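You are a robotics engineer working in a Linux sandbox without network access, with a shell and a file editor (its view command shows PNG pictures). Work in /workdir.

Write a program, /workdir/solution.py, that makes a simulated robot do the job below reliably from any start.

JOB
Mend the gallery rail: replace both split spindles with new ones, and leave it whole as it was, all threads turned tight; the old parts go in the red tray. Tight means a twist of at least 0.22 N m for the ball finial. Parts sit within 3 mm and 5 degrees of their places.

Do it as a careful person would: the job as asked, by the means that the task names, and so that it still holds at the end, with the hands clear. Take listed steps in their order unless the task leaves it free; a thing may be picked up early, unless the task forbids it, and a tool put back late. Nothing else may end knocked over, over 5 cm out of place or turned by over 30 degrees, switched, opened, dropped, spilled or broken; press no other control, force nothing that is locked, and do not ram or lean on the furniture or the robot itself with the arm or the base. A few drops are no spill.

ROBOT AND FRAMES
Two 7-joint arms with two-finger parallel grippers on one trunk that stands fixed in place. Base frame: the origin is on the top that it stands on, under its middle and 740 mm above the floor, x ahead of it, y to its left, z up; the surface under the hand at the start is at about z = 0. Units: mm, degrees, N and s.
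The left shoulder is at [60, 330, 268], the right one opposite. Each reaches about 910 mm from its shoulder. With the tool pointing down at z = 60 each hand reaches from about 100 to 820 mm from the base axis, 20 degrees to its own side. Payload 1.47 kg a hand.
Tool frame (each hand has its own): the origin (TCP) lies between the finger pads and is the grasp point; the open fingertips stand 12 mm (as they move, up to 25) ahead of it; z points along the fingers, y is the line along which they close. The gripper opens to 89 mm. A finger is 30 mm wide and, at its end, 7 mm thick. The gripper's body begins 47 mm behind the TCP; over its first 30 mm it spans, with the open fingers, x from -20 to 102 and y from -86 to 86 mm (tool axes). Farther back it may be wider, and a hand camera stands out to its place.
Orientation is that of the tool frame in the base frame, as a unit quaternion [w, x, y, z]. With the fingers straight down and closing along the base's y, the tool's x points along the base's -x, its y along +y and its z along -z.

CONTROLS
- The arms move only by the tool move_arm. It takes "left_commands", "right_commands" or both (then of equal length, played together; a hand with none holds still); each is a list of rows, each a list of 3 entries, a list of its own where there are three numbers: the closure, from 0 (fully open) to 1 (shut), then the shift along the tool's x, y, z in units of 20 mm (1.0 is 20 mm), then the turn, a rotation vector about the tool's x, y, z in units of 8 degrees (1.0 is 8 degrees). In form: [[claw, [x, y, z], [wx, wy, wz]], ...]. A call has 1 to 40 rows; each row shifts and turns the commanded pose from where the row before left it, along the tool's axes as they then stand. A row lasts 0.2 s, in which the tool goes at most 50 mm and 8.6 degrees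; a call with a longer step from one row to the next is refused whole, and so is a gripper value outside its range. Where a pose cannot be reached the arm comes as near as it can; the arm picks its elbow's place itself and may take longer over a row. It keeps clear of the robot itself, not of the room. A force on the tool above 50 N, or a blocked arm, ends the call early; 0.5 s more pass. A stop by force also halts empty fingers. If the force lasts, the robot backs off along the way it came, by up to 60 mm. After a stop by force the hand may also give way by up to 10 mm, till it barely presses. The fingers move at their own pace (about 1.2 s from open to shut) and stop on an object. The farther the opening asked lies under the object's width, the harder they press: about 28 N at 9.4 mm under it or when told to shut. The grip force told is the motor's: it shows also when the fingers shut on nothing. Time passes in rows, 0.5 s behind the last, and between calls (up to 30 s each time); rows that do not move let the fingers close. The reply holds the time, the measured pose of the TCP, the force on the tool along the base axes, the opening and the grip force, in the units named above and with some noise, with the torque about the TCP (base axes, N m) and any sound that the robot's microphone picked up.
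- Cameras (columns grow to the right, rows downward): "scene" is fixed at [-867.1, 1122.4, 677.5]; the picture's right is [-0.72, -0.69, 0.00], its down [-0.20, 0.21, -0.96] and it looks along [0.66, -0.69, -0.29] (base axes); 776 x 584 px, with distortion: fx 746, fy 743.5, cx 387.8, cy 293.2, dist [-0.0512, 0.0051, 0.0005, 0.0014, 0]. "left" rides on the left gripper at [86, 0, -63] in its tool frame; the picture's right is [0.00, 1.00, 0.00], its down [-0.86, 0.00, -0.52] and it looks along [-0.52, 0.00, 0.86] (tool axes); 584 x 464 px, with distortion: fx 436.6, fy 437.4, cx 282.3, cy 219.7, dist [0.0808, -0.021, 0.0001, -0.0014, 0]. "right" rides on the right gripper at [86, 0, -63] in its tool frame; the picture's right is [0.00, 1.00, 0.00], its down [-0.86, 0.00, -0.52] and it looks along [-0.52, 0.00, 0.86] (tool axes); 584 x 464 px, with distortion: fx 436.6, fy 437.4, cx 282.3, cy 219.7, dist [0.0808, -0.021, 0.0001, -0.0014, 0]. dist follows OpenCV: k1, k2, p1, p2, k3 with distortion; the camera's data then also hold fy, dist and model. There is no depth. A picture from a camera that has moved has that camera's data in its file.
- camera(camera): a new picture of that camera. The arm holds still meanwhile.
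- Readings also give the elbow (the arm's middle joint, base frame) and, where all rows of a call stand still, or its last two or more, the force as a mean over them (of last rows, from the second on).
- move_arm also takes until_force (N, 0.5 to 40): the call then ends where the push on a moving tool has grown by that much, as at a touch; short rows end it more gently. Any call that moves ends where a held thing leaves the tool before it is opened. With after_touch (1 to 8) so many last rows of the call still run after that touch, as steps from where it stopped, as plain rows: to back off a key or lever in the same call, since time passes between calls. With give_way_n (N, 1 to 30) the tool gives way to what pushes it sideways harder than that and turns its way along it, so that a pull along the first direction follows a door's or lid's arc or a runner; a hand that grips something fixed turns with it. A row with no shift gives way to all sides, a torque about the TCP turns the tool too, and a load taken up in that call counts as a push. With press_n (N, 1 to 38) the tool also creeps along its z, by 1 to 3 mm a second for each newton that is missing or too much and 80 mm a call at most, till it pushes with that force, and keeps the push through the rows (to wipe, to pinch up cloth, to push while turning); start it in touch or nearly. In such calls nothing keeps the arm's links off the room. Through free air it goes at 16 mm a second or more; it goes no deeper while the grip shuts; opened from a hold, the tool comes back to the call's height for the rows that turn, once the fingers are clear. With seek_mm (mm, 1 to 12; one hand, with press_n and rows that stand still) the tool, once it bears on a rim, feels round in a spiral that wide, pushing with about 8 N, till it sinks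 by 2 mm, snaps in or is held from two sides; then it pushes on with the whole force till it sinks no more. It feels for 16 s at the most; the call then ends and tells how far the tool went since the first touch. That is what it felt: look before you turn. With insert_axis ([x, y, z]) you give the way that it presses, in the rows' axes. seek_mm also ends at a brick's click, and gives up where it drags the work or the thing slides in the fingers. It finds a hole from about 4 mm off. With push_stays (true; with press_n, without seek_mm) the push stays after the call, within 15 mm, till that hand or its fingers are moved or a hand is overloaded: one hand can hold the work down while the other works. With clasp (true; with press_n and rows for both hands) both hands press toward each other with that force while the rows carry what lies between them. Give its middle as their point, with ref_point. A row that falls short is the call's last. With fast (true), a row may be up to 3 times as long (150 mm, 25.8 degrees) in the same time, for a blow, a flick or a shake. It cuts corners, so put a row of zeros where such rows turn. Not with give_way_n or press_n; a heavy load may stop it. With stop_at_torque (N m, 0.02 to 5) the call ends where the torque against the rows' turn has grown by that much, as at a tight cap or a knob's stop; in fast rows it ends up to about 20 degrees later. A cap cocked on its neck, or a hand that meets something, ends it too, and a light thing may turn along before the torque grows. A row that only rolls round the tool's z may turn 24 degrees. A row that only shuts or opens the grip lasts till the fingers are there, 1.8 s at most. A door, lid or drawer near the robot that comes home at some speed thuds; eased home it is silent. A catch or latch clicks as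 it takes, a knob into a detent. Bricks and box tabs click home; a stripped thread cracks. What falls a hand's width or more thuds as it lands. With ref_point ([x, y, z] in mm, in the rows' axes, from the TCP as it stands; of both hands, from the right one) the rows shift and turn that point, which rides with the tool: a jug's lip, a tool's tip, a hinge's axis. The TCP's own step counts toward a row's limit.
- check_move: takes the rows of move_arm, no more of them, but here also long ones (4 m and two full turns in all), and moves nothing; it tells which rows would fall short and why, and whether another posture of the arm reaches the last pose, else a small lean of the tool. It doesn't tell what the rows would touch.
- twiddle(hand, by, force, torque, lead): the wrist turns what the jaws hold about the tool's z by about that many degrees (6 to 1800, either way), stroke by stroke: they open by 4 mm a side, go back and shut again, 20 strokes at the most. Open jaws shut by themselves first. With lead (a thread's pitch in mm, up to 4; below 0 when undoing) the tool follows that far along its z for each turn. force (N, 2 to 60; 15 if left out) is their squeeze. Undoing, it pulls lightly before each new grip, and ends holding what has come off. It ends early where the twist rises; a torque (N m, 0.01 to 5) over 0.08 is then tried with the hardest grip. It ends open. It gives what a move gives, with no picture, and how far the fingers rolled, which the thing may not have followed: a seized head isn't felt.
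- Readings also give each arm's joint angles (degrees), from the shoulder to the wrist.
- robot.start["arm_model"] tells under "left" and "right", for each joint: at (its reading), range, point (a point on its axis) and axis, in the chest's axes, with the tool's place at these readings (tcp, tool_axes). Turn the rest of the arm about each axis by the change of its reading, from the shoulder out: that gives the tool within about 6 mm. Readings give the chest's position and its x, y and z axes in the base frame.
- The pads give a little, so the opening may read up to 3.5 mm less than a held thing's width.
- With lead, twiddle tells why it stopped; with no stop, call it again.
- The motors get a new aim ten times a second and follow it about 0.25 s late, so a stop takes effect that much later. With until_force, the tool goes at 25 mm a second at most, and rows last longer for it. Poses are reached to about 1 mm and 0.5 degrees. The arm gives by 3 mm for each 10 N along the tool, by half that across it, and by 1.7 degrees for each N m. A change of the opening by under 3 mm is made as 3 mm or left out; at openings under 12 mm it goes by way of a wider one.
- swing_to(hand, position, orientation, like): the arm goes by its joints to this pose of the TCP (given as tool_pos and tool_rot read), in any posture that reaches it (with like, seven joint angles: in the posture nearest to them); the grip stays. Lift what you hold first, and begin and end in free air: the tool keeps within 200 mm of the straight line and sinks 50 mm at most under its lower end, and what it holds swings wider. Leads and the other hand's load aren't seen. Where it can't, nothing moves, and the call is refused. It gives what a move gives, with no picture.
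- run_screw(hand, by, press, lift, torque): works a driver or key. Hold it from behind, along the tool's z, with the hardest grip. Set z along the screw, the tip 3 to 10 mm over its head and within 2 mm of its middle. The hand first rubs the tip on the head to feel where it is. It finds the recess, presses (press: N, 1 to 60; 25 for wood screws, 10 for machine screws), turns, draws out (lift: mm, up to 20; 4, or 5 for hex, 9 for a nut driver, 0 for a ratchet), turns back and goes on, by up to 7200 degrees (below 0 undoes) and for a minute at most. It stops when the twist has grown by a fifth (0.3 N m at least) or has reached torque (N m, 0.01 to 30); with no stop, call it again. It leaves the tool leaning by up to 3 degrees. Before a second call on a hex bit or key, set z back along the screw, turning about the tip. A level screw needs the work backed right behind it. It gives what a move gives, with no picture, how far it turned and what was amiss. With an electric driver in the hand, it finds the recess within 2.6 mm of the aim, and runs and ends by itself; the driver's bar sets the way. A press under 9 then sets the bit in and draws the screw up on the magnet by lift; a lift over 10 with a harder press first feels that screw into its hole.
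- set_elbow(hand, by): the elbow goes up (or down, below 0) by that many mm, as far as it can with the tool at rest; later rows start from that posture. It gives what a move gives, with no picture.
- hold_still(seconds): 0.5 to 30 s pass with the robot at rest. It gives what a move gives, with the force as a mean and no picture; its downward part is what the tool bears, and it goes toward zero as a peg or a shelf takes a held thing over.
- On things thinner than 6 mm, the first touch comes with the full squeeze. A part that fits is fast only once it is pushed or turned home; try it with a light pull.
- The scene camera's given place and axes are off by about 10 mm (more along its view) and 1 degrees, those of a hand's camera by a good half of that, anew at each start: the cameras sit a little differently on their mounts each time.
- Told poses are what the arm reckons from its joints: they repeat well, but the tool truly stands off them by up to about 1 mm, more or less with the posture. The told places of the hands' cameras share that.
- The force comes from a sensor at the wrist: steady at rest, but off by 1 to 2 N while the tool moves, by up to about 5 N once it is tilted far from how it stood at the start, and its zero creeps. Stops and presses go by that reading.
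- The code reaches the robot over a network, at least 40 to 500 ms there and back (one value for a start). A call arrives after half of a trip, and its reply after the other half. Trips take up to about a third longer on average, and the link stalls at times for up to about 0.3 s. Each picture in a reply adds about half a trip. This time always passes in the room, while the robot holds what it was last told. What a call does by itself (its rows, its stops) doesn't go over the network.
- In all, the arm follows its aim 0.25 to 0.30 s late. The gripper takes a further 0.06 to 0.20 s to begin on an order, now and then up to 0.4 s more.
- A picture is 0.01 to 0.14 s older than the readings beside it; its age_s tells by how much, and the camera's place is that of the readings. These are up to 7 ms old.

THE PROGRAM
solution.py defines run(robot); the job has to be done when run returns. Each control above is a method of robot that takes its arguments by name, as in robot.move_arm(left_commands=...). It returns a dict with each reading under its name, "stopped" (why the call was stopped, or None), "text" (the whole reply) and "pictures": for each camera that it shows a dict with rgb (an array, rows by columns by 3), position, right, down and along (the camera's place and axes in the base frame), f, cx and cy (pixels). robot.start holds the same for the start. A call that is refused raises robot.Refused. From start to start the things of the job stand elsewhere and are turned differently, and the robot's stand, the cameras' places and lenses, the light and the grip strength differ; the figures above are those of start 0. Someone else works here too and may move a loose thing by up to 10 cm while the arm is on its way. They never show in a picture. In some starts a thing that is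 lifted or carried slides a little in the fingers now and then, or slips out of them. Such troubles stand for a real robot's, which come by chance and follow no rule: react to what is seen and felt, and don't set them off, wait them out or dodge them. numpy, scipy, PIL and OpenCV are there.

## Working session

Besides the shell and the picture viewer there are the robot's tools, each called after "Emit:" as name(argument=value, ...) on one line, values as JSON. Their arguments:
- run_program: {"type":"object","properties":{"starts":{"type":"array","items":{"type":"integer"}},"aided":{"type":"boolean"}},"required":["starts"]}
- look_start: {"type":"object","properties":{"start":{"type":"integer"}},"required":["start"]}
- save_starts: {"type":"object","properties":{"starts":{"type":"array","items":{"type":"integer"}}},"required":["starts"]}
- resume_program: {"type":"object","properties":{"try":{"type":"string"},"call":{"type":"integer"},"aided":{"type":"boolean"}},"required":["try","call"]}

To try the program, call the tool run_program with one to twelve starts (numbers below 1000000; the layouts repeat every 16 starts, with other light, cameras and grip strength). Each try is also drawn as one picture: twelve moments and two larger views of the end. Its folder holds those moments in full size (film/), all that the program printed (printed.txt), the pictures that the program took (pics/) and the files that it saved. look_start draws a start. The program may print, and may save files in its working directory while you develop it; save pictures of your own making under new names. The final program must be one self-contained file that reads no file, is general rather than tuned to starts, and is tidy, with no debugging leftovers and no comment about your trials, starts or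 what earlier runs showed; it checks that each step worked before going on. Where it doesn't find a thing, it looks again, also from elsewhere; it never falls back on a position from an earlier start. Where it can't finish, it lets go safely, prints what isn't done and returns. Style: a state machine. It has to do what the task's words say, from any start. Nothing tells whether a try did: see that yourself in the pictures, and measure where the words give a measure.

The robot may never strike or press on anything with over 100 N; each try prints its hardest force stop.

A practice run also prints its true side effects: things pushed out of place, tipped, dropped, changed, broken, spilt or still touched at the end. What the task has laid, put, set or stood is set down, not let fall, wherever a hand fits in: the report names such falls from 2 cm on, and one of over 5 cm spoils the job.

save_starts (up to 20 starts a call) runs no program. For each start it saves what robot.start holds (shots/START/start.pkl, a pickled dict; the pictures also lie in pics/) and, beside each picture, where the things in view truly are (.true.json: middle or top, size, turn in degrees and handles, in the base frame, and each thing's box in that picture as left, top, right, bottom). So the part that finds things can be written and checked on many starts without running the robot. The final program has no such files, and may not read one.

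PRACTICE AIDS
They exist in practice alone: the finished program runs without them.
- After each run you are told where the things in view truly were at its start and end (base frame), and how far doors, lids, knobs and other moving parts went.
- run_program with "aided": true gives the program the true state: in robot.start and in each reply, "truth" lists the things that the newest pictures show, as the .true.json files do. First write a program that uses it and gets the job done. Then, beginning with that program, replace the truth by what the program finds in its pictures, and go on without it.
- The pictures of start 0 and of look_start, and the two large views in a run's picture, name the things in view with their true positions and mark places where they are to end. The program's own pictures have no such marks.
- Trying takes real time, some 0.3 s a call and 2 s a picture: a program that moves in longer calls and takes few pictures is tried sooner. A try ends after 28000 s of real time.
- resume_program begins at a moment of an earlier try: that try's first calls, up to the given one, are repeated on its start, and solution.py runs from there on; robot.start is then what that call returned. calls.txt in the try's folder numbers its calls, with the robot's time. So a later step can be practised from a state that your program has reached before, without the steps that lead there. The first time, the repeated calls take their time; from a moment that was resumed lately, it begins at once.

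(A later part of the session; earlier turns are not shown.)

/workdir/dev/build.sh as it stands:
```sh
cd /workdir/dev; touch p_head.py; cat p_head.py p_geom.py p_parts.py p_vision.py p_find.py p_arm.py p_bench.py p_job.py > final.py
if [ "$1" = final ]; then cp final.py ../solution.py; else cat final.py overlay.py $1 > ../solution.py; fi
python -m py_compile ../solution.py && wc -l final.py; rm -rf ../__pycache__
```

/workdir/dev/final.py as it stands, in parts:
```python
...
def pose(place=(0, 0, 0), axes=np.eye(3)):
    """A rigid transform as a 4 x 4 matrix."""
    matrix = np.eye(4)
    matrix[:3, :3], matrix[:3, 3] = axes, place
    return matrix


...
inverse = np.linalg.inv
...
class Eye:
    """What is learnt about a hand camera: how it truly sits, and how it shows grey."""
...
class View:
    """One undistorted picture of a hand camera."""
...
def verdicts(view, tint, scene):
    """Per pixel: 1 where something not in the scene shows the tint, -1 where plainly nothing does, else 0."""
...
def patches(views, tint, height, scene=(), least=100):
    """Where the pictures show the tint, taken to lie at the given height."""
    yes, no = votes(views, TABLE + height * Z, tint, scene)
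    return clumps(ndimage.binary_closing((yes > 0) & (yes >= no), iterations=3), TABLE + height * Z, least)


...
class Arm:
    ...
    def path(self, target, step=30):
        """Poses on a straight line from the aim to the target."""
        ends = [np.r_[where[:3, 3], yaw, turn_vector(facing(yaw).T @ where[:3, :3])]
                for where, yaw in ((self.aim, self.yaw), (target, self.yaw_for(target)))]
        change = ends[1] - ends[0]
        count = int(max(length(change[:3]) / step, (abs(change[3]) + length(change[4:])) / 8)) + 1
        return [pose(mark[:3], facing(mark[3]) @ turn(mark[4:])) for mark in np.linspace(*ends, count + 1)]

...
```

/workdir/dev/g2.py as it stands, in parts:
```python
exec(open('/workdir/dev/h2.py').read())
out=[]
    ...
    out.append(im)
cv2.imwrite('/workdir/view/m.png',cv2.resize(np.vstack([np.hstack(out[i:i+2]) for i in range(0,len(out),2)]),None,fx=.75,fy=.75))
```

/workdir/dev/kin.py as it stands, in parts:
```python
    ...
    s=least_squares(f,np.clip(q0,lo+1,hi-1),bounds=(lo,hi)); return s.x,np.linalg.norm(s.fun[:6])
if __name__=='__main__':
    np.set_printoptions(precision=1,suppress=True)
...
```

```bash
cd /workdir && cat dev/p_vision.py dev/p_find.py dev/p_bench.py
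```

```text
# ---------------------------------------------------------------- vision

class Eye:
    """What is learnt about a hand camera: how it truly sits, and how it shows grey."""

    def __init__(self):
        self.mount, self.grey = np.eye(4), None


class View:
    """One undistorted picture of a hand camera."""

    def __init__(self, picture, eye, tool, opening):
        self.eye, self.tool = eye, tool
        self.focal, self.centre = np.array([picture['f'], picture['fy']]), np.array([picture['cx'], picture['cy']])
        lens = np.array([[self.focal[0], 0, self.centre[0]], [0, self.focal[1], self.centre[1]], [0, 0, 1]])
        self.told = pose(picture['position'], np.c_[picture['right'], picture['down'], picture['along']])
        raw = np.dstack([picture['rgb'], np.ones(picture['rgb'].shape[:2])]).astype(np.float32)
        flat = cv2.undistort(raw, lens, np.array(picture['dist']))
        self.rgb = cv2.GaussianBlur(flat[..., :3], (0, 0), 0.7)
        logs = np.log(self.rgb + 4)
        tint = logs[..., :2] - logs[..., 1:]
        if eye.grey is None:
            eye.grey = np.median(tint, axis=(0, 1))
        self.tint, self.shade = tint - eye.grey, logs.mean(axis=2) - np.median(logs)
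        self.blind = (flat[..., 3] < 0.99).astype(np.uint8)
        if opening is not None:
            tip = fingertips(opening) + 2
            finger = np.array([(x, opening / 2 + y, z) for x in (-16, 16) for y, z in [(-2, tip), (11, tip), (-2, -30), (38, -30)]])
            self.paint(self.blind, [finger, finger * [1, -1, 1]], tool, 1)
        self.blind = cv2.dilate(self.blind, np.ones((5, 5), np.uint8), borderValue=1)

    @property
    def camera(self):
        return self.told @ self.eye.mount

    def project(self, points, where=np.eye(4)):
        """Pixels and depths of points that are given in the frame `where`."""
        local = apply(inverse(self.camera) @ where, points)
        return local[..., :2] / np.maximum(local[..., 2:], 1) * self.focal + self.centre, local[..., 2]

    def paint(self, canvas, pieces, where, value):
        """Fills the outlines of convex pieces; returns each one's corners, in space and in the picture."""
        outlines = []
        for piece in pieces:
            pixels, depth = self.project(piece, where)
            if depth.min() > 15:
                order = cv2.convexHull(pixels.astype(np.float32), returnPoints=False)[:, 0]
                cv2.fillConvexPoly(canvas, np.rint(pixels[order] * 16).astype(np.int32), value, shift=4)
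                outlines.append((piece[order], pixels[order]))
        return outlines

    def draw(self, parts):
        """Paints the parts from back to front. Returns the layer that shows in each pixel (0 for none),
        and for each part its layer and outlines."""
        layers, drawn = np.zeros(self.blind.shape, np.uint8), {}
        order = sorted(parts, key=lambda part: length(part.place - self.camera[:3, 3]) / -100 + part.place[2])
        for layer, part in enumerate(order, 1):
            drawn[part] = layer, self.paint(layers, part.showing, part.pose, layer)
        layers[self.blind > 0] = 255
        return layers, drawn


def read(image, pixels, outside=0):
    """The image's values at the nearest pixels."""
    framed = np.pad(image, 1, constant_values=outside)
    column, row = np.moveaxis(np.clip(np.rint(pixels) + 1, 0, np.array(framed.shape[::-1]) - 1).astype(int), -1, 0)
    return framed[row, column]


def unlikeness(tints, name):
    """How far measured tints lie from a named one."""
    first, last = np.array(TINTS[name], np.float32)
    share = np.clip((tints - first) @ (last - first) / length(last - first) ** 2, 0, 1)
    return length(tints - first - share[..., None] * (last - first), axis=-1)


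def outline_points(layers, layer, outlines, gap=3.0):
    """Points on a part's visible outline: in its own frame, in the picture, and their outward normals."""
    found = [np.zeros((0, 7))]
    for corners, pixels in outlines:
        closed = np.c_[corners, pixels][np.r_[:len(pixels), 0]]
        sides = np.diff(closed, axis=0)
        sizes = length(sides[:, 3:], axis=1)
        ends = np.cumsum(sizes)
        marks = np.arange(gap / 2, ends[-1], gap)
        side = np.searchsorted(ends, marks)
        share = 1 - (ends[side] - marks) / sizes[side]
        normals = sides[side][:, [4, 3]] * [1, -1] / sizes[side, None]
        found.append(np.c_[closed[side] + share[:, None] * sides[side], normals])
    found = np.vstack(found)
    across = read(layers, found[:, None, 3:5] + np.array([-1.5, 1.3, 3.5])[:, None] * found[:, None, 5:], 255)
    free = (across[:, 0] == layer) & (across[:, 1:] < layer).all(axis=1)
    return found[free, :3], found[free, 5:]


def find_edges(view, pixels, normals, tint, reach):
    """Along each normal, the offset of the best edge that has the given tint inside, and its weight."""
    steps = np.arange(-reach - 4, reach + 5)
    lines = pixels[:, None] + steps[:, None] * normals[:, None]
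    rgb, tints, shade = (cv2.remap(image, lines.astype(np.float32), None, cv2.INTER_LINEAR)
                         for image in (view.rgb, view.tint, view.shade))
    colours = ndimage.uniform_filter1d(np.dstack([tints, 0.35 * shade]), 3, axis=1)
    inside, outside = colours[:, 2:-6], colours[:, 6:-2]
    slope = length(rgb[:, 2:] - rgb[:, :-2], axis=2)
    before, at, after = slope[:, 2:-4], slope[:, 3:-3], slope[:, 4:-2]
    own, other = (np.exp(-(unlikeness(side[..., :2], tint) / 0.09) ** 2) for side in (inside, outside))
    score = np.minimum(length(inside - outside, axis=2) / 0.15, 1) * np.sqrt(own) * np.clip(0.5 + own - other, 0, 1)
    score *= (at >= before) & (at > after) & (read(view.blind, lines, 1)[:, 4:-4] == 0)
    best = np.arange(len(pixels)), np.argmax(score * np.exp(-0.5 * (steps[4:-4] / reach) ** 2), axis=1)
    fine = 0.5 * (before[best] - after[best]) / np.minimum(before[best] - 2 * at[best] + after[best], -1e-3)
    return steps[4:-4][best[1]] + np.clip(fine, -0.5, 0.5), score[best]


def fit(views, parts, spread, scene=(), reaches=(8, 5, 3, 2), about=None, mount_spread=(0,) * 6):
    """Moves the parts as one, about the first one's frame, until their outlines lie on the pictures' edges.
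    `spread` tells how far each of the six motions is expected to go, `mount_spread` the same for the camera
    on its hand. Returns the share of the outlines that the pictures bear out."""
    frame, eye = parts[0].pose if about is None else about, views[0].eye
    within, mount = [inverse(frame) @ part.pose for part in parts], eye.mount
    scale = np.r_[spread, mount_spread].astype(float)
    free = np.eye(12)[:, scale > 0] * scale[:, None]

    def arrange(values):
        motion = free @ values
        moved = frame @ nudge(motion[:6])
        for part, own in zip(parts, within):
            part.pose = moved @ own
        eye.mount = mount @ nudge(motion[6:])
        return moved

    def misses(values):
        moved = arrange(values)
        return np.concatenate([np.sum((view.project(points, moved)[0] - targets) * normals, axis=1)
                               for view, points, normals, targets in matches])

    values = np.zeros(free.shape[1])
    for reach in reaches:
        matches, weights = [], []
        for view in views:
            layers, drawn = view.draw({*parts, *scene})
            for part, own in zip(parts, within):
                points, normals = outline_points(layers, *drawn[part])
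                if len(points):
                    pixels = view.project(points, part.pose)[0]
                    offsets, scores = find_edges(view, pixels, normals, part.tint, reach)
                    matches.append((view, apply(own, points), normals, pixels + offsets[:, None] * normals))
                    weights.append(scores)
        if not matches:
            return 0.0
        weights = np.concatenate(weights)
        for _ in range(4):
            miss = misses(values)
            slopes = np.array([misses(values + 1e-3 * step) - miss for step in np.eye(len(values))]).T / 1e-3
            trust = weights / (1 + (miss / (0.3 * reach)) ** 2) / (0.8 * reach) ** 2
            values -= np.linalg.solve(slopes.T @ (trust[:, None] * slopes) + np.eye(len(values)), slopes.T @ (trust * miss) + values)
        miss = misses(values)
    return float(np.mean((weights > 0.15) & (np.abs(miss) < 1.5)))


def cover(views, part, scene):
    """The share of the part's visible face that has its tint."""
    agree = []
    for view in views:
        layers, drawn = view.draw({part, *scene})
        face = ndimage.binary_erosion(layers == drawn[part][0], iterations=2) & (view.shade > -1.2)
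        agree.append(unlikeness(view.tint[face], part.tint) < 0.06)
    return np.concatenate(agree).sum() / max(sum(map(len, agree)), 50)


def find_hole(view, face, span, least=0.35, radius=4.4, step=0.25):
    """The middle of a dark hole within `span` (x, y) of the origin of a flat face, in its frame, or None."""
    ticks = [np.arange(-half - 7, half + 7, step) for half in span]
    points = grid(*ticks, [0])[:, :, 0]
    pixels = view.project(points, face)[0].astype(np.float32)
    shade = cv2.remap(view.shade, pixels, None, cv2.INTER_LINEAR)
    rim = length(grid(*[np.arange(-7, 7.01, step)] * 2), axis=-1) - radius
    outer, inner = (np.exp(-((rim - side) / 0.5) ** 2) for side in (0.7, -0.7))
    contrast = cv2.filter2D(shade, -1, outer / outer.sum() - inner / inner.sum())
    contrast[ndimage.maximum_filter(read(view.blind, pixels, 1), int(12 / step)) > 0] = 0
    contrast[np.any(np.abs(points[..., :2]) > span, axis=-1)] = 0
    return points.reshape(-1, 3)[np.argmax(contrast)] if contrast.max() > least else None


# ---------------------------------------------------------------- finding things

CELL = 2
TABLE = grid(np.arange(0, 760, CELL), np.arange(-700, 700, CELL), [0])[:, :, 0]


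def cells(points):
    """Places as (column, row) in a chart of the table."""
    return (np.asarray(points)[..., :2] - TABLE[0, 0, :2])[..., ::-1] / CELL


def verdicts(view, tint, scene):
    """Per pixel: 1 where something not in the scene shows the tint, -1 where plainly nothing does, else 0."""
    layers, drawn = view.draw(scene)
    alike = [layer for part, (layer, _) in drawn.items() if part.tint == tint]
    tall = [layer for part, (layer, _) in drawn.items() if part.shape not in ('base', 'fence', 'tray')]
    explained, hidden = (ndimage.binary_dilation(np.isin(layers, some + [255]), iterations=4) for some in (alike, alike + tall))
    if tint == 'grey':
        shown = (unlikeness(cv2.blur(view.tint, (5, 5)), tint) < 0.025) & (np.abs(view.shade + 0.1) < 0.4)
    else:
        shown = (unlikeness(view.tint, tint) < 0.05) & (view.shade > -1.3)
    return np.where(ndimage.binary_opening(shown, np.ones((4, 4))) & ~explained, 1, hidden - 1).astype(np.int8)


def votes(views, points, tint, scene=()):
    """For each point, the number of pictures for and against its having the tint."""
    said = np.array([read(verdicts(view, tint, scene), view.project(points)[0]) for view in views])
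    return np.sum(said > 0, axis=0), np.sum(said < 0, axis=0)


def clumps(mask, points, least):
    """The points of each connected clump of at least so many, the largest first."""
    labels = ndimage.label(mask)[0]
    sizes = np.bincount(labels.ravel())
    return [points[labels == label] for label in np.argsort(-sizes) if label and sizes[label] >= least]


def patches(views, tint, height, scene=(), least=100):
    """Where the pictures show the tint, taken to lie at the given height."""
    yes, no = votes(views, TABLE + height * Z, tint, scene)
    return clumps(ndimage.binary_closing((yes > 0) & (yes >= no), iterations=3), TABLE + height * Z, least)


def sightings(views, tint, scene, within):
    """Places over the chart's marked cells where something outside the scene shows the tint, the likeliest first."""
    space = TABLE[::3, ::3, None] + np.arange(8, 190, 8)[:, None] * Z
    yes, no = votes(views, space, tint, scene)
    shown = (yes > 0) & (no == 0) & within[::3, ::3, None]
    clouds = clumps(shown & (yes > 1), space, 12) + clumps(shown & (space[..., 2] < 20), space, 12)
    return [np.median(cloud, axis=0) for cloud in clouds]


def flat_pose(patch):
    """The pose on the table and the size of the rectangle round a patch, with y along its length."""
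    middle, size, angle = cv2.minAreaRect(patch[:, :2].astype(np.float32))
    return pose([*middle, 0], turn(Z * wrap(angle + 90 * (size[0] > size[1]), 0, 180))), np.sort(size)


def guesses(shape, cloud):
    """Poses in which the shape might fill a cloud of points."""
    middle = cloud.mean(axis=0)
    long = np.linalg.svd(cloud - middle, full_matrices=False)[2][0]
    if shape == 'handrail':
        reach = (cloud - middle) @ long
        middle += long * (reach.min() + reach.max()) / 2
        flat = axes_along(long, Z) @ np.c_[Y, Z, X]
        return [pose(middle, flat @ turn(Y * roll)) @ pose(-10 * Z) for roll in (0, 90, -90)]
    if shape == 'finial':
        lying = [turn(Z * angle) @ X for angle in range(0, 360, 30)]
        return [pose(middle, axes_along(axis, [1, 2, 3])) @ pose(-24 * Z) for axis in [Z] + lying]
    return [pose(middle, axes_along(axis, [1, 2, 3])) @ pose(-middle_z * Z) for axis in (long, -long) for middle_z in (50, 60)]


def centre_on_hole(view, handrail):
    """Slides the handrail's pose along itself onto its middle hole, if that shows."""
    hole = find_hole(view, handrail.pose @ pose(20 * Z), (4, 40))
    if hole is not None:
        handrail.pose = handrail.pose @ pose(hole[1] * Y)


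def tell_faces(views, handrail):
    """Turns the handrail's pose over if it shows the other face: only the underside has holes for the spindles."""
    sights = [apply(inverse(handrail.pose), view.camera[:3, 3]) for view in views]
    view, sight = max(zip(views, sights), key=lambda entry: abs(entry[1][2]) / length(entry[1]))
    face = handrail.pose @ pose(20 * Z * (sight[2] > 0))
    holes = sum(find_hole(view, face @ pose(slot * Y), (5, 25), least=0.12) is not None for slot in SLOTS)
    if (holes > 2) == (sight[2] > 0):
        handrail.pose = handrail.pose @ pose(20 * Z, turn(180 * Y))
    if holes <= 2:
        centre_on_hole(view, handrail)


def locate(views, shape, tint, near, scene, seats=()):
    """Carves out what has the tint round a place, and fits the shape to it. Returns the parts found."""
    half, step, roll = (230, 4, 0) if shape == 'handrail' else (110, 3, 12)
    space = grid(np.arange(-half, half, step) + near[0], np.arange(-half, half, step) + near[1], np.arange(1, 190, step))
    yes, no = votes(views, space, tint, scene)
    found = []
    for cloud in clumps((yes >= 2) & (no == 0), space, 6000 / step ** 3)[:3]:
        tried = [Part(shape, tint, where) for where in seats]
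        tried = [part for part in tried if length(part.middle - cloud.mean(axis=0)) < 40]
        for layer in (cloud, cloud[cloud[:, 2] < 24]):
            tried += [Part(shape, tint, where) for where in guesses(shape, layer)] if len(layer) > 50 else []
        support = [fit(views, [part], (8, 8, 8, 12, roll, 12), [*scene, *found], (14, 10, 7, 5, 3, 2, 2)) * (part.lowest > -5)
                   for part in tried]
        if max(support) > 0.6:
            found.append(tried[np.argmax(support)])
            if shape == 'handrail':
                tell_faces(views, found[-1])
    return found


# ---------------------------------------------------------------- what is known of the bench

TALL = 280


class Bench:
    """Where everything stands. The rail's frame lies on the table under the post, with y along the rail."""

    def __init__(self, frame):
        self.base, self.fence = Part('base', 'pale', frame), Part('fence', 'grey', frame)
        self.post = Part('post', 'pale', frame @ pose(20 * Z))
        self.handrail = Part('handrail', 'dark', self.seat('handrail'))
        self.finial = Part('finial', 'new', self.seat('finial'))
        self.spindles, self.tray, self.lost = [], None, []
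        self.ground = np.zeros(TABLE.shape[:2], np.float32)

    def seat(self, shape, slot=0):
        return self.base.pose @ pose([0, slot, SEATS[shape]])

    @property
    def front(self):
        return heading(self.base.pose[:, 0])

    @property
    def loose(self):
        return [part for part in (self.handrail, self.finial, *self.spindles) if part not in self.lost]

    @property
    def scene(self):
        return [self.base, self.fence, self.post, *self.loose] + [self.tray] * bool(self.tray)

    def slot_of(self, part):
        """Where along the rail the part's nearest seat is."""
        along = apply(inverse(self.base.pose), part.place)[1]
        return min(SLOTS, key=lambda slot: abs(slot - along)) if part.shape == 'spindle' else 0

    def offset(self, part):
        """The part's pose in the frame of its nearest seat."""
        return inverse(self.seat(part.shape, self.slot_of(part))) @ part.pose

    def seated(self, part):
        offset = self.offset(part)
        ends = apply(offset, [-165 * Y, 165 * Y])[:, 2] if part is self.handrail else 0
        return part not in self.lost and length(offset[:3, 3]) < 2.5 and lean(offset) < 4 and np.abs(ends).max() < 2.5

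    def on_stud(self):
        x, y, z = self.offset(self.finial)[:3, 3]
        return self.finial not in self.lost and np.hypot(x, y) < 4 and -4 < z < 14

    def off_rail(self, part):
        """Whether the part lies where it does not hinder the work on the spindles."""
        x, y, z = np.abs(apply(inverse(self.base.pose) @ part.pose, part.corners)).T
        return z.max() < 65 and not np.any((x < 40) & (y < 200))

    def in_tray(self, part):
        ends = apply(inverse(self.tray.pose) @ part.pose, [0 * Z, 113 * Z])
        return part not in self.lost and np.all(np.abs(ends) < [68, 98, 45])

    def old_parts_left(self):
        return [part for part in self.spindles if part.tint == 'split' and not self.in_tray(part)]

    def empty_slots(self):
        filled = [self.slot_of(part) for part in self.spindles if part.tint == 'new' and self.seated(part)]
        return [slot for slot in SLOTS if slot not in filled]

    def lose(self, part):
        if part not in self.lost:
            self.lost.append(part)

    def fit_rail(self, views, spread=(2, 2, 0, 0, 0, 0.5), **options):
        """Fits the base with all that is seated on it."""
        before, mounted = self.base.pose, [part for part in self.loose if self.seated(part)]
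        support = fit(views, [self.base, *mounted], spread, self.scene, **options)
        for part in (self.fence, self.post):
            part.pose = self.base.pose @ inverse(before) @ part.pose
        return support

    def measure(self, views, part, spread=(4, 4, 3, 3, 3, 4)):
        """Fits a part that is at rest about where it was. Returns whether it is there."""
        fit(views, [part], spread, self.scene, (14, 9, 5, 3, 2), pose(part.middle))
        if lean(part.pose) < {'finial': 12, 'spindle': 2.5, 'handrail': 10}[part.shape] and (part.shape != 'handrail' or abs(part.pose[2, 1]) < 0.02):
            part.pose = pose(part.place, turn(heading(part.pose[:, 0]) * Z))
        level = lean(part.pose) < 0.01
        support = fit(views, [part], np.multiply(spread, [1, 1, 1, not level, not level, 1]), self.scene, (3, 2), pose(part.middle))
        if part is self.handrail and not self.seated(part):
            centre_on_hole(views[-1], part)
        return support > 0.5 and cover(views, part, self.scene) > 0.6

    def chart_ground(self, views):
        """Heights of all that is not modelled: the spares' stand is low, anything broad is tall, the rest a steep mound."""
        free, taken = votes(views, TABLE, 'grey', self.scene)
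        self.ground[:] = 0
        for patch in patches(views, 'pale', 20, self.scene, least=1000):
            if length(patch.mean(axis=0) - self.base.place) < 420 and np.ptp(patch, axis=0).max() < 160:
                cv2.fillConvexPoly(self.ground, cv2.convexHull(cells(patch).astype(np.int32)), 22)
        ahead = TABLE[..., 0] - self.base.place[0]
        unknown = (free == 0) & ((taken > 1) | (ahead > 200)) & (ahead > -80) & (self.relief(20) == 0)
        unknown = ndimage.binary_opening(unknown, iterations=4)
        broad = ndimage.binary_opening(ndimage.binary_closing(unknown, iterations=12), iterations=16)
        self.ground[unknown] = np.minimum(20 + 2 * CELL * ndimage.distance_transform_edt(unknown), TALL)[unknown]
        self.ground[broad] = TALL
        for shoulder in SHOULDERS.values():
            self.ground[length(TABLE[..., :2] - shoulder[:2], axis=-1) < 75] = shoulder[2] + 75

    def relief(self, margin, without=None):
        """A chart of how high things stand, each widened by the margin."""
        heights = np.zeros_like(self.ground)
        pieces = [apply(part.pose, piece) for part in self.scene if part is not without for piece in SHAPES[part.shape]]
        for piece in sorted(pieces, key=lambda piece: piece[:, 2].max()):
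            cv2.fillConvexPoly(heights, cv2.convexHull(np.rint(cells(piece)).astype(np.int32)), piece[:, 2].max())
        return ndimage.maximum_filter(np.maximum(heights, self.ground), 2 * (margin // CELL) + 1)

    def ways_out(self, part):
        """The level shifts that a lying part can make without climbing, those that end in the open first."""
        heights, corners = self.relief(0, part), apply(part.pose, part.corners)
        room = np.minimum(CELL * ndimage.distance_transform_edt(heights < 5), 60)
        shifts = [distance * turn(angle * Z)[:, 0] for angle in range(0, 360, 30) for distance in (40, 24)]
        climbs = [-min(headroom(corners + share * shift, heights) for share in (0.3, 0.6, 1)) for shift in shifts]
        return sorted((shift for shift, climb in zip(shifts, climbs) if climb < max(min(climbs), 0) + 4),
                      key=lambda shift: -read(room, cells(corners + shift)).mean())


def headroom(points, heights):
    """How far the lowest of the points stays above what is under it."""
    return np.min(points[:, 2] - read(heights, cells(points)))
```

```bash
cd /workdir && sh dev/build.sh final && cat dev/overlay.py && cat dev/sum.py dev/leaf.py && ls
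```

```text
1362 final.py


# ======== DEV OVERLAY (not in the final program)
import pickle as _pk, traceback as _tb, time as _tm
np.set_printoptions(precision=1, suppress=True, linewidth=200)
_LOG = open('log.txt', 'w'); _DATA = []; _T = {}; _NOW = [0]; _SEEN = []
def _log(*a): print(f'[{_NOW[0]:.0f}]', *a, file=_LOG, flush=True)
def _six(T): return np.r_[T[:3, 3], turn_vector(T[:3, :3])]
def _truth(r):
    out = []
    for t in r.get('truth', []):
        if 'centre' not in t or 'tilt' not in t or t['name'] == 'rail leaflet': continue
        if not any(n == t['name'] and np.abs(np.array(c) - t['centre']).max() < 2 and abs(tl - t['tilt']) < 2 for n, c, tl in _SEEN[-40:]):
            _SEEN.append((t['name'], t['centre'], t['tilt'])); out.append(f"{t['name'][:6]}{[int(v) for v in t['centre']]} y{int(t['yaw'])} t{t['tilt']}")
    if 'truth' in r: _T['now'] = r['truth']
    if out and _NOW[0]: _log('   TRUE', *out)
def _cmp(part):
    names = {'finial': 'ball finial', 'handrail': 'handrail', 'spindle': 'turned spindle' if part.tint == 'new' else 'split spindle'}
    T = [t for t in _T.get('now', []) if t['name'] == names.get(part.shape)]
    s = f'{part.shape}/{part.tint} mid={part.middle} lean={lean(part.pose):.1f}'
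    if T:
        t = min(T, key=lambda t: length(part.middle - t['centre'])); s += f" ERR={part.middle - t['centre']} t{t['tilt']}"
    return s
class _Spy:
    def __init__(s, robot): s._r = robot; s.start = robot.start; s.Refused = robot.Refused; _truth(robot.start)
    def __getattr__(s, name):
        def call(**k):
            r = getattr(s._r, name)(**k); _NOW[0] = r.get('t', _NOW[0])
            side = k.get('hand') or k.get('camera') or ('left' if 'left_commands' in k else 'right')
            o = {a: b for a, b in k.items() if 'commands' not in a and a not in ('hand', 'like', 'orientation', 'position', 'insert_axis')}
            if name == 'check_move':
                if 'short' in r['text']: _log('   check', r['text'][:200])
            elif name == 'camera': _DATA.append(dict(tag=_T.get('state'), side=side, pic=r['pictures'][side], truth=r.get('truth'), t=_NOW[0]))
            elif name != 'hold_still':
                w, x, y, z = r[side + '_tool_rot']; R = Rotation.from_quat([x, y, z, w]).as_matrix(); yaw = wrap(bearing(R))
                snd = [l for l in r['text'].split('\n') if 'sound' in l or 'hear' in l]
                _log('  ', name[:4], side[0], np.array(r[side + '_tool_pos']), f'yaw {yaw:.0f} pitch {-turn_vector(facing(yaw).T @ R)[1]:.0f}', 'F', np.array(r[side + '_force']), 'o', r[side + '_opening'], 'q4,7', *np.round(r[side + '_joint angles'])[[3, 6]], o or '', (r['stopped'] or '')[:90], *snd)
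            _truth(r); return r
        return call
def _wrap(cls, name, after):
    f = getattr(cls, name)
    def g(s, *a, **k):
        r = f(s, *a, **k); after(s, r, *a); return r
    setattr(cls, name, g)
def _looked(arm, view): _DATA[-1].update(p=arm.tool[:3, 3], R=arm.tool[:3, :3], open=None if arm.held else arm.opening, mount=arm.eye.mount, grey=arm.eye.grey, parts=[(p.shape, p.tint, p.pose.copy()) for p in _T['job'].bench.scene] if _T['job'].bench else []); _log('   look', len(_DATA) - 1)
_wrap(Arm, 'look', _looked)
_wrap(Bench, 'fit_rail', lambda s, r, views, *a: _log(f' rail {r:.2f}', _six(s.base.pose), 'mount', _six(views[0].eye.mount)))
_wrap(Bench, 'measure', lambda s, r, views, part, *a: (not r or not s.seated(part) or _T['state'] != 'CHOOSE' or part.shape != 'spindle') and _log(' measure', r, _cmp(part), 'cover %.2f' % cover(views, part, s.scene)))
_wrap(Job, 'check_hold', lambda s, r: _log(' hold', _six(s.arm.hold)[:3], 'angle %.1f' % grip_angle(s.arm.hold), _cmp(s.arm.held)))
_wrap(Job, 'gauge', lambda s, r, *a: _log(' gauge %.2f' % r[0], r[1][:3, 3], 'angle %.1f' % grip_angle(r[1])))
_wrap(Job, 'find_near', lambda s, r, *a: _log(' found', a[0], [_cmp(p) for p in r]))
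_wrap(Job, 'find_tray', lambda s, r, *a: _log(' tray', _six(s.bench.tray.pose)))
_wrap(Job, 'lower_into', lambda s, r, *a: _log(' gap %.1f' % r, 'aimed', a[0]))
for _s in State:
    def _mk(f, n):
        def g(s):
            _T['state'] = n; _T['job'] = s; _log('STATE', n, s.part and (s.part.shape, s.part.tint), s.errand)
            try: return f(s)
            except Exception as e: _log('TROUBLE', repr(e)); raise
        return g
    setattr(Job, _s.name.lower(), _mk(getattr(Job, _s.name.lower()), _s.name))
_run = run
def run(robot):
    t0 = _tm.process_time()
    try: _run(_Spy(robot))
    except Exception: _log(_tb.format_exc()); raise
    finally: _log('cpu %.0f' % (_tm.process_time() - t0)); _pk.dump(_DATA, open('data.pkl', 'wb'))
import sys,glob,re
for d in sorted(glob.glob(f'/workdir/runs/{sys.argv[1]}*')):
    print('==',d.split('/')[-1]); seen=False; last=None
    for l in open(d+'/log.txt'):
        l=l.rstrip()
        if 'TROUBLE' in l: seen=True
        if seen and re.search('TROUBLE|found|measure False|STATE MAKE|Error|STATE PARK',l):
            l=re.sub(r'\s+',' ',l).replace('TROUBLE ','').replace('Trouble','').replace('Dropped','D').replace('State.','')
            print('  ',l[:150])
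import pickle,glob,sys
for d in sorted(glob.glob(f'/workdir/runs/{sys.argv[1]}*')):
    try: D=pickle.load(open(d+'/data.pkl','rb'))
    except Exception: continue
    last=None; lt=0
    for i,e in enumerate(D):
        for t in e['truth'] or []:
            if t['name']=='rail leaflet':
                c=(t['centre'],t['yaw'])
                if last and c!=last: print(d.split('/')[-1],f"t {lt:.0f}..{e['t']:.0f}",e['tag'],last,c)
                last=c; lt=e['t']
dev
pics
runs
shots
solution.py
start0
view
```

Emit:
run_program(starts=[32,33,40,27])

```text
start 32: the program ran to its end; ended at 959 s after 419 calls; force stops 0; side effects: none; picture: runs/021_start32/film.png
truly, at the start (base frame, mm): turned spindle middle [205.0, 140.0, 67.0], turned -90.0 degrees; turned spindle middle [242.0, 303.0, 65.0], turned -90.0 degrees; turned spindle middle [205.0, 30.0, 67.0], turned -90.0 degrees; turned spindle middle [242.0, 247.0, 65.0], turned -90.0 degrees; turned spindle middle [205.0, -135.0, 67.0], turned -90.0 degrees; turned spindle middle [205.0, -190.0, 67.0], turned -90.0 degrees; handrail middle [205.0, -25.0, 122.0], turned -90.0 degrees; ball finial middle [205.0, -25.0, 157.0], turned -90.0 degrees; split spindle middle [205.0, 85.0, 67.0], turned -90.0 degrees; split spindle middle [205.0, -80.0, 67.0], turned -90.0 degrees; scrap tray top [275.0, -345.0, 4.0], turned -90.0 degrees; rail leaflet middle [522.0, -345.0, 133.0], turned -79.0 degrees; red tray middle [275.0, -345.0, 20.0], turned -90.0 degrees; gallery rail base middle [205.0, -25.0, 72.0], turned -90.0 degrees
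truly, at the end (base frame, mm): turned spindle middle [205.0, 140.0, 67.0], turned -90.0 degrees; turned spindle middle [205.0, -80.0, 67.0], turned -90.0 degrees; turned spindle middle [205.0, 30.0, 67.0], turned -90.0 degrees; turned spindle middle [205.0, 85.0, 67.0], turned -90.0 degrees; turned spindle middle [205.0, -136.0, 67.0], turned -90.0 degrees; turned spindle middle [205.0, -191.0, 67.0], turned -90.0 degrees; handrail middle [205.0, -26.0, 122.0], turned -90.0 degrees; ball finial middle [205.0, -25.0, 157.0], turned -53.0 degrees; split spindle middle [283.0, -311.0, 15.0], turned 93.0 degrees; split spindle middle [279.0, -361.0, 15.0], turned 86.0 degrees; scrap tray top [275.0, -346.0, 4.0], turned -90.0 degrees; rail leaflet middle [522.0, -345.0, 133.0], turned -79.0 degrees; red tray middle [275.0, -346.0, 20.0], turned -90.0 degrees
truly, parts that move: near roller conveyor number twenty-seven roller turns from 0 (shut) to 360 (open) degrees: 0 at the start, 0 to 0 on the way, 0 at the end
The rail is mended.

start 33: the program ran to its end; ended at 1106 s after 495 calls; force stops 0; side effects: none; picture: runs/021_start33/film.png
truly, at the start (base frame, mm): turned spindle middle [205.0, 140.0, 67.0], turned -90.0 degrees; turned spindle middle [242.0, 303.0, 65.0], turned -90.0 degrees; turned spindle middle [205.0, 30.0, 67.0], turned -90.0 degrees; turned spindle middle [242.0, 247.0, 65.0], turned -90.0 degrees; turned spindle middle [205.0, -135.0, 67.0], turned -90.0 degrees; turned spindle middle [205.0, -190.0, 67.0], turned -90.0 degrees; handrail middle [205.0, -25.0, 122.0], turned -90.0 degrees; ball finial middle [205.0, -25.0, 157.0], turned -90.0 degrees; split spindle middle [205.0, 85.0, 67.0], turned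 -90.0 degrees; split spindle middle [205.0, -80.0, 67.0], turned -90.0 degrees; scrap tray top [275.0, -345.0, 4.0], turned -90.0 degrees; rail leaflet middle [529.0, -299.0, 133.0], turned -94.0 degrees; red tray middle [275.0, -345.0, 20.0], turned -90.0 degrees; gallery rail base middle [205.0, -25.0, 72.0], turned -90.0 degrees
truly, at the end (base frame, mm): turned spindle middle [205.0, 141.0, 67.0], turned -90.0 degrees; turned spindle middle [205.0, -80.0, 67.0], turned -90.0 degrees; turned spindle middle [205.0, 30.0, 67.0], turned -90.0 degrees; turned spindle middle [205.0, 85.0, 67.0], turned -90.0 degrees; turned spindle middle [205.0, -135.0, 67.0], turned -90.0 degrees; turned spindle middle [205.0, -190.0, 67.0], turned -90.0 degrees; handrail middle [206.0, -25.0, 122.0], turned -90.0 degrees; ball finial middle [205.0, -25.0, 157.0], turned -82.0 degrees; split spindle middle [282.0, -324.0, 15.0], turned 89.0 degrees; split spindle middle [279.0, -376.0, 15.0], turned 90.0 degrees; scrap tray top [275.0, -345.0, 4.0], turned -90.0 degrees; red tray middle [275.0, -345.0, 20.0], turned -90.0 degrees; rail leaflet middle [529.0, -299.0, 133.0], turned -94.0 degrees
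truly, parts that move: near roller conveyor number twenty-seven roller turns from 0 (shut) to 360 (open) degrees: 0 at the start, 0 to 0 on the way, 0 at the end
SEAT_HANDRAIL: the handrail slipped out of the left hand
The rail is mended.

start 40: the program ran to its end; ended at 1110 s after 542 calls; force stops 0; side effects: none; picture: runs/021_start40/film.png
truly, at the start (base frame, mm): turned spindle middle [205.0, 190.0, 67.0], turned -90.0 degrees; turned spindle middle [242.0, 353.0, 65.0], turned -90.0 degrees; turned spindle middle [205.0, 80.0, 67.0], turned -90.0 degrees; turned spindle middle [242.0, 297.0, 65.0], turned -90.0 degrees; turned spindle middle [205.0, -85.0, 67.0], turned -90.0 degrees; turned spindle middle [205.0, -140.0, 67.0], turned -90.0 degrees; handrail middle [205.0, 25.0, 122.0], turned -90.0 degrees; ball finial middle [205.0, 25.0, 157.0], turned -90.0 degrees; split spindle middle [205.0, 135.0, 67.0], turned -90.0 degrees; split spindle middle [205.0, -30.0, 67.0], turned -90.0 degrees; scrap tray top [275.0, -295.0, 4.0], turned -90.0 degrees; rail leaflet middle [528.0, -320.0, 133.0], turned -97.0 degrees; gallery rail base middle [205.0, 25.0, 72.0], turned -90.0 degrees; red tray middle [275.0, -295.0, 20.0], turned -90.0 degrees
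truly, at the end (base frame, mm): turned spindle middle [206.0, 191.0, 67.0], turned -90.0 degrees; turned spindle middle [205.0, -29.0, 67.0], turned -90.0 degrees; turned spindle middle [205.0, 81.0, 67.0], turned -90.0 degrees; turned spindle middle [206.0, 135.0, 67.0], turned -91.0 degrees; turned spindle middle [205.0, -85.0, 67.0], turned -90.0 degrees; turned spindle middle [205.0, -140.0, 67.0], turned -90.0 degrees; handrail middle [205.0, 26.0, 122.0], turned -90.0 degrees; ball finial middle [205.0, 25.0, 157.0], turned -68.0 degrees; split spindle middle [275.0, -274.0, 15.0], turned -88.0 degrees; split spindle middle [282.0, -313.0, 15.0], turned 91.0 degrees; scrap tray top [276.0, -295.0, 4.0], turned -90.0 degrees; rail leaflet middle [528.0, -320.0, 133.0], turned -97.0 degrees; red tray middle [276.0, -295.0, 20.0], turned -90.0 degrees
truly, parts that move: near roller conveyor number twenty-seven roller turns from 0 (shut) to 360 (open) degrees: 0 at the start, 0 to 0 on the way, 0 at the end
SURVEY: the rail is not to be seen
DISCARD: the spindle slipped out of the right hand
GRASP: something is in the way of the spindle
GRASP: something is in the way of the spindle
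The rail is mended.

start 27: the program ran to its end; ended at 895 s after 375 calls; force stops 0; side effects: none; picture: runs/021_start27/film.png
truly, at the start (base frame, mm): turned spindle middle [205.0, 240.0, 67.0], turned -90.0 degrees; turned spindle middle [242.0, 403.0, 65.0], turned -90.0 degrees; turned spindle middle [205.0, 130.0, 67.0], turned -90.0 degrees; turned spindle middle [242.0, 347.0, 65.0], turned -90.0 degrees; turned spindle middle [205.0, -35.0, 67.0], turned -90.0 degrees; turned spindle middle [205.0, -90.0, 67.0], turned -90.0 degrees; handrail middle [205.0, 75.0, 122.0], turned -90.0 degrees; ball finial middle [205.0, 75.0, 157.0], turned -90.0 degrees; split spindle middle [205.0, 185.0, 67.0], turned -90.0 degrees; split spindle middle [205.0, 20.0, 67.0], turned -90.0 degrees; scrap tray top [275.0, -245.0, 4.0], turned -90.0 degrees; gallery rail base middle [205.0, 75.0, 72.0], turned -90.0 degrees; red tray middle [275.0, -245.0, 20.0], turned -90.0 degrees; rail leaflet middle [614.0, -265.0, 133.0], turned -90.0 degrees
truly, at the end (base frame, mm): turned spindle middle [206.0, 241.0, 67.0], turned -90.0 degrees; turned spindle middle [205.0, 20.0, 67.0], turned -90.0 degrees; turned spindle middle [205.0, 130.0, 67.0], turned -90.0 degrees; turned spindle middle [206.0, 185.0, 67.0], turned -90.0 degrees; turned spindle middle [205.0, -35.0, 67.0], turned -90.0 degrees; turned spindle middle [205.0, -90.0, 67.0], turned -90.0 degrees; handrail middle [205.0, 75.0, 122.0], turned -90.0 degrees; ball finial middle [205.0, 75.0, 157.0], turned -87.0 degrees; split spindle middle [283.0, -231.0, 15.0], turned 87.0 degrees; split spindle middle [284.0, -265.0, 15.0], turned 90.0 degrees; scrap tray top [275.0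, -245.0, 4.0], turned -90.0 degrees; red tray middle [275.0, -245.0, 20.0], turned -90.0 degrees
truly, parts that move: near roller conveyor number twenty-seven roller turns from 0 (shut) to 360 (open) degrees: 0 at the start, 0 to 0 on the way, 0 at the end
The rail is mended.
```

View /workdir/runs/021_start40/film.png

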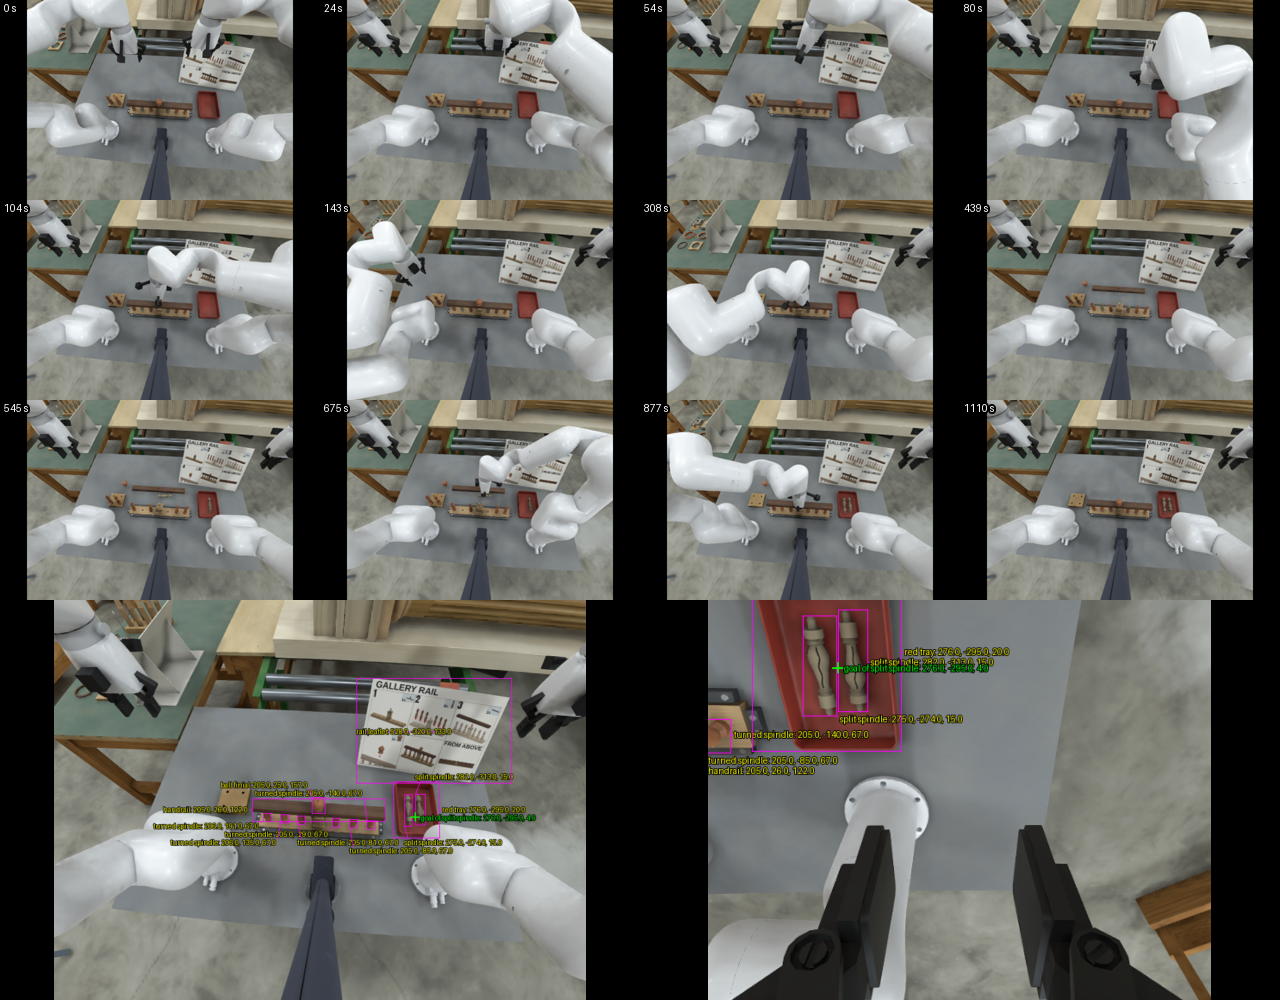

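```bash
cd /workdir; ls runs/021_start40 runs/021_start40/pics | head -50; head -30 runs/021_start40/calls.txt | cut -c1-200
```

```text
runs/021_start40:
calls.txt
film
film.png
pics
printed.txt
solution.py

runs/021_start40/pics:
000_left.json
000_left.png
000_right.json
000_right.png
000_scene.json
000_scene.png
009_left.json
009_left.png
013_left.json
013_left.png
019_right.json
019_right.png
023_right.json
023_right.png
034_left.json
034_left.png
037_left.json
037_left.png
044_right.json
044_right.png
048_right.json
048_right.png
056_left.json
056_left.png
061_left.json
061_left.png
066_left.json
066_left.png
072_right.json
072_right.png
077_right.json
077_right.png
080_right.json
080_right.png
089_right.json
089_right.png
091_right.json
091_right.png
094_right.json
094_right.png
097_right.json
1 1.3 s move_arm
2 4.9 s swing_to
3 6.1 s move_arm
4 9.4 s swing_to
5 9.6 s check_move
6 11.4 s move_arm
7 11.6 s camera
8 11.9 s check_move
9 14.7 s move_arm
10 15.6 s move_arm
11 15.8 s camera
12 16.9 s move_arm
13 18.9 s swing_to
14 19.1 s check_move
15 21.1 s move_arm
16 21.2 s camera
17 21.6 s check_move
18 24.3 s move_arm
19 24.5 s camera
20 25.6 s move_arm
21 28.3 s swing_to
22 29.4 s move_arm
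23 30.4 s swing_to
24 32.2 s move_arm
25 33.2 s swing_to
26 33.4 s check_move
27 36.3 s move_arm
28 36.5 s camera
29 36.9 s check_move
30 40.5 s move_arm
```

```bash
cd /workdir && cat runs/021_start40/pics/009_left.json; cat > dev/s1.py <<'EOF'
import sys,json,glob,numpy as np,cv2
sys.path.insert(0,'/workdir/dev')
from final import *
from PIL import Image
def load(path,eyes):
    j=json.load(open(path[:-4]+'.json')); side='left' if 'left' in path else 'right'
    j['rgb']=np.array(Image.open(path).convert('RGB'))
    cam=pose(j['position'],np.c_[j['right'],j['down'],j['along']])
    a=np.radians(31.0)
    mount=pose([86,0,-63],np.c_[[0,1,0],[-np.cos(a),0,-np.sin(a)],[-np.sin(a),0,np.cos(a)]])
    return View(j,eyes[side],cam@inverse(mount),89)
if __name__=='__main__':
  for run in sys.argv[1:]:
    eyes={'left':Eye(),'right':Eye()}
    fs=[f for f in sorted(glob.glob(f'/workdir/runs/{run}/pics/*.png')) if '000_' not in f][:4]
    views=[load(f,eyes) for f in fs]
    print(run,[(w[:2,3].round(),s.round()) for w,s in map(flat_pose,patches(views,'dark',125))], eyes['left'].grey, eyes['right'].grey)
    ims=[]
    for v in views:
        im=v.rgb.astype(np.uint8).copy(); m=verdicts(v,'dark',())
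        im[m>0]=(0,255,0); ims.append(im)
    Image.fromarray(np.vstack([np.hstack(ims[:2]),np.hstack(ims[2:])])).save('/workdir/view/m.png')
EOF
python dev/s1.py 021_start32 021_start33 021_start27 021_start40
```

```text
{"position": [425.2, 321.4, 462.6], "right": [0.0004, -1.0, -0.0056], "down": [-0.9642, -0.0018, 0.265], "along": [-0.2651, 0.0053, -0.9642], "f": 436.6, "cx": 282.3, "cy": 219.7, "fy": 437.4, "dist": [0.0808, -0.021, 0.0001, -0.0014, 0], "model": "radial", "age_s": 0.086}021_start32 [(array([203., -25.]), array([ 78., 370.])), (array([ 466., -340.]), array([16., 96.]))] [-0.01824427  0.02681589] [-0.03971982  0.04170036]
021_start33 [(array([193., -27.]), array([ 82., 374.])), (array([ 471., -285.]), array([ 23., 126.]))] [-0.07719326  0.01032138] [-0.05984592 -0.00623822]
021_start27 [(array([201.,  74.]), array([ 78., 380.]))] [-0.03409433  0.02043009] [-0.0213995   0.00893879]
021_start40 [(array([211.,   1.]), array([ 66., 326.])), (array([211., 197.]), array([34., 46.])), (array([ 463., -313.]), array([17., 95.]))] [-0.03726959  0.00389266] [0.00282073 0.02895141]
```

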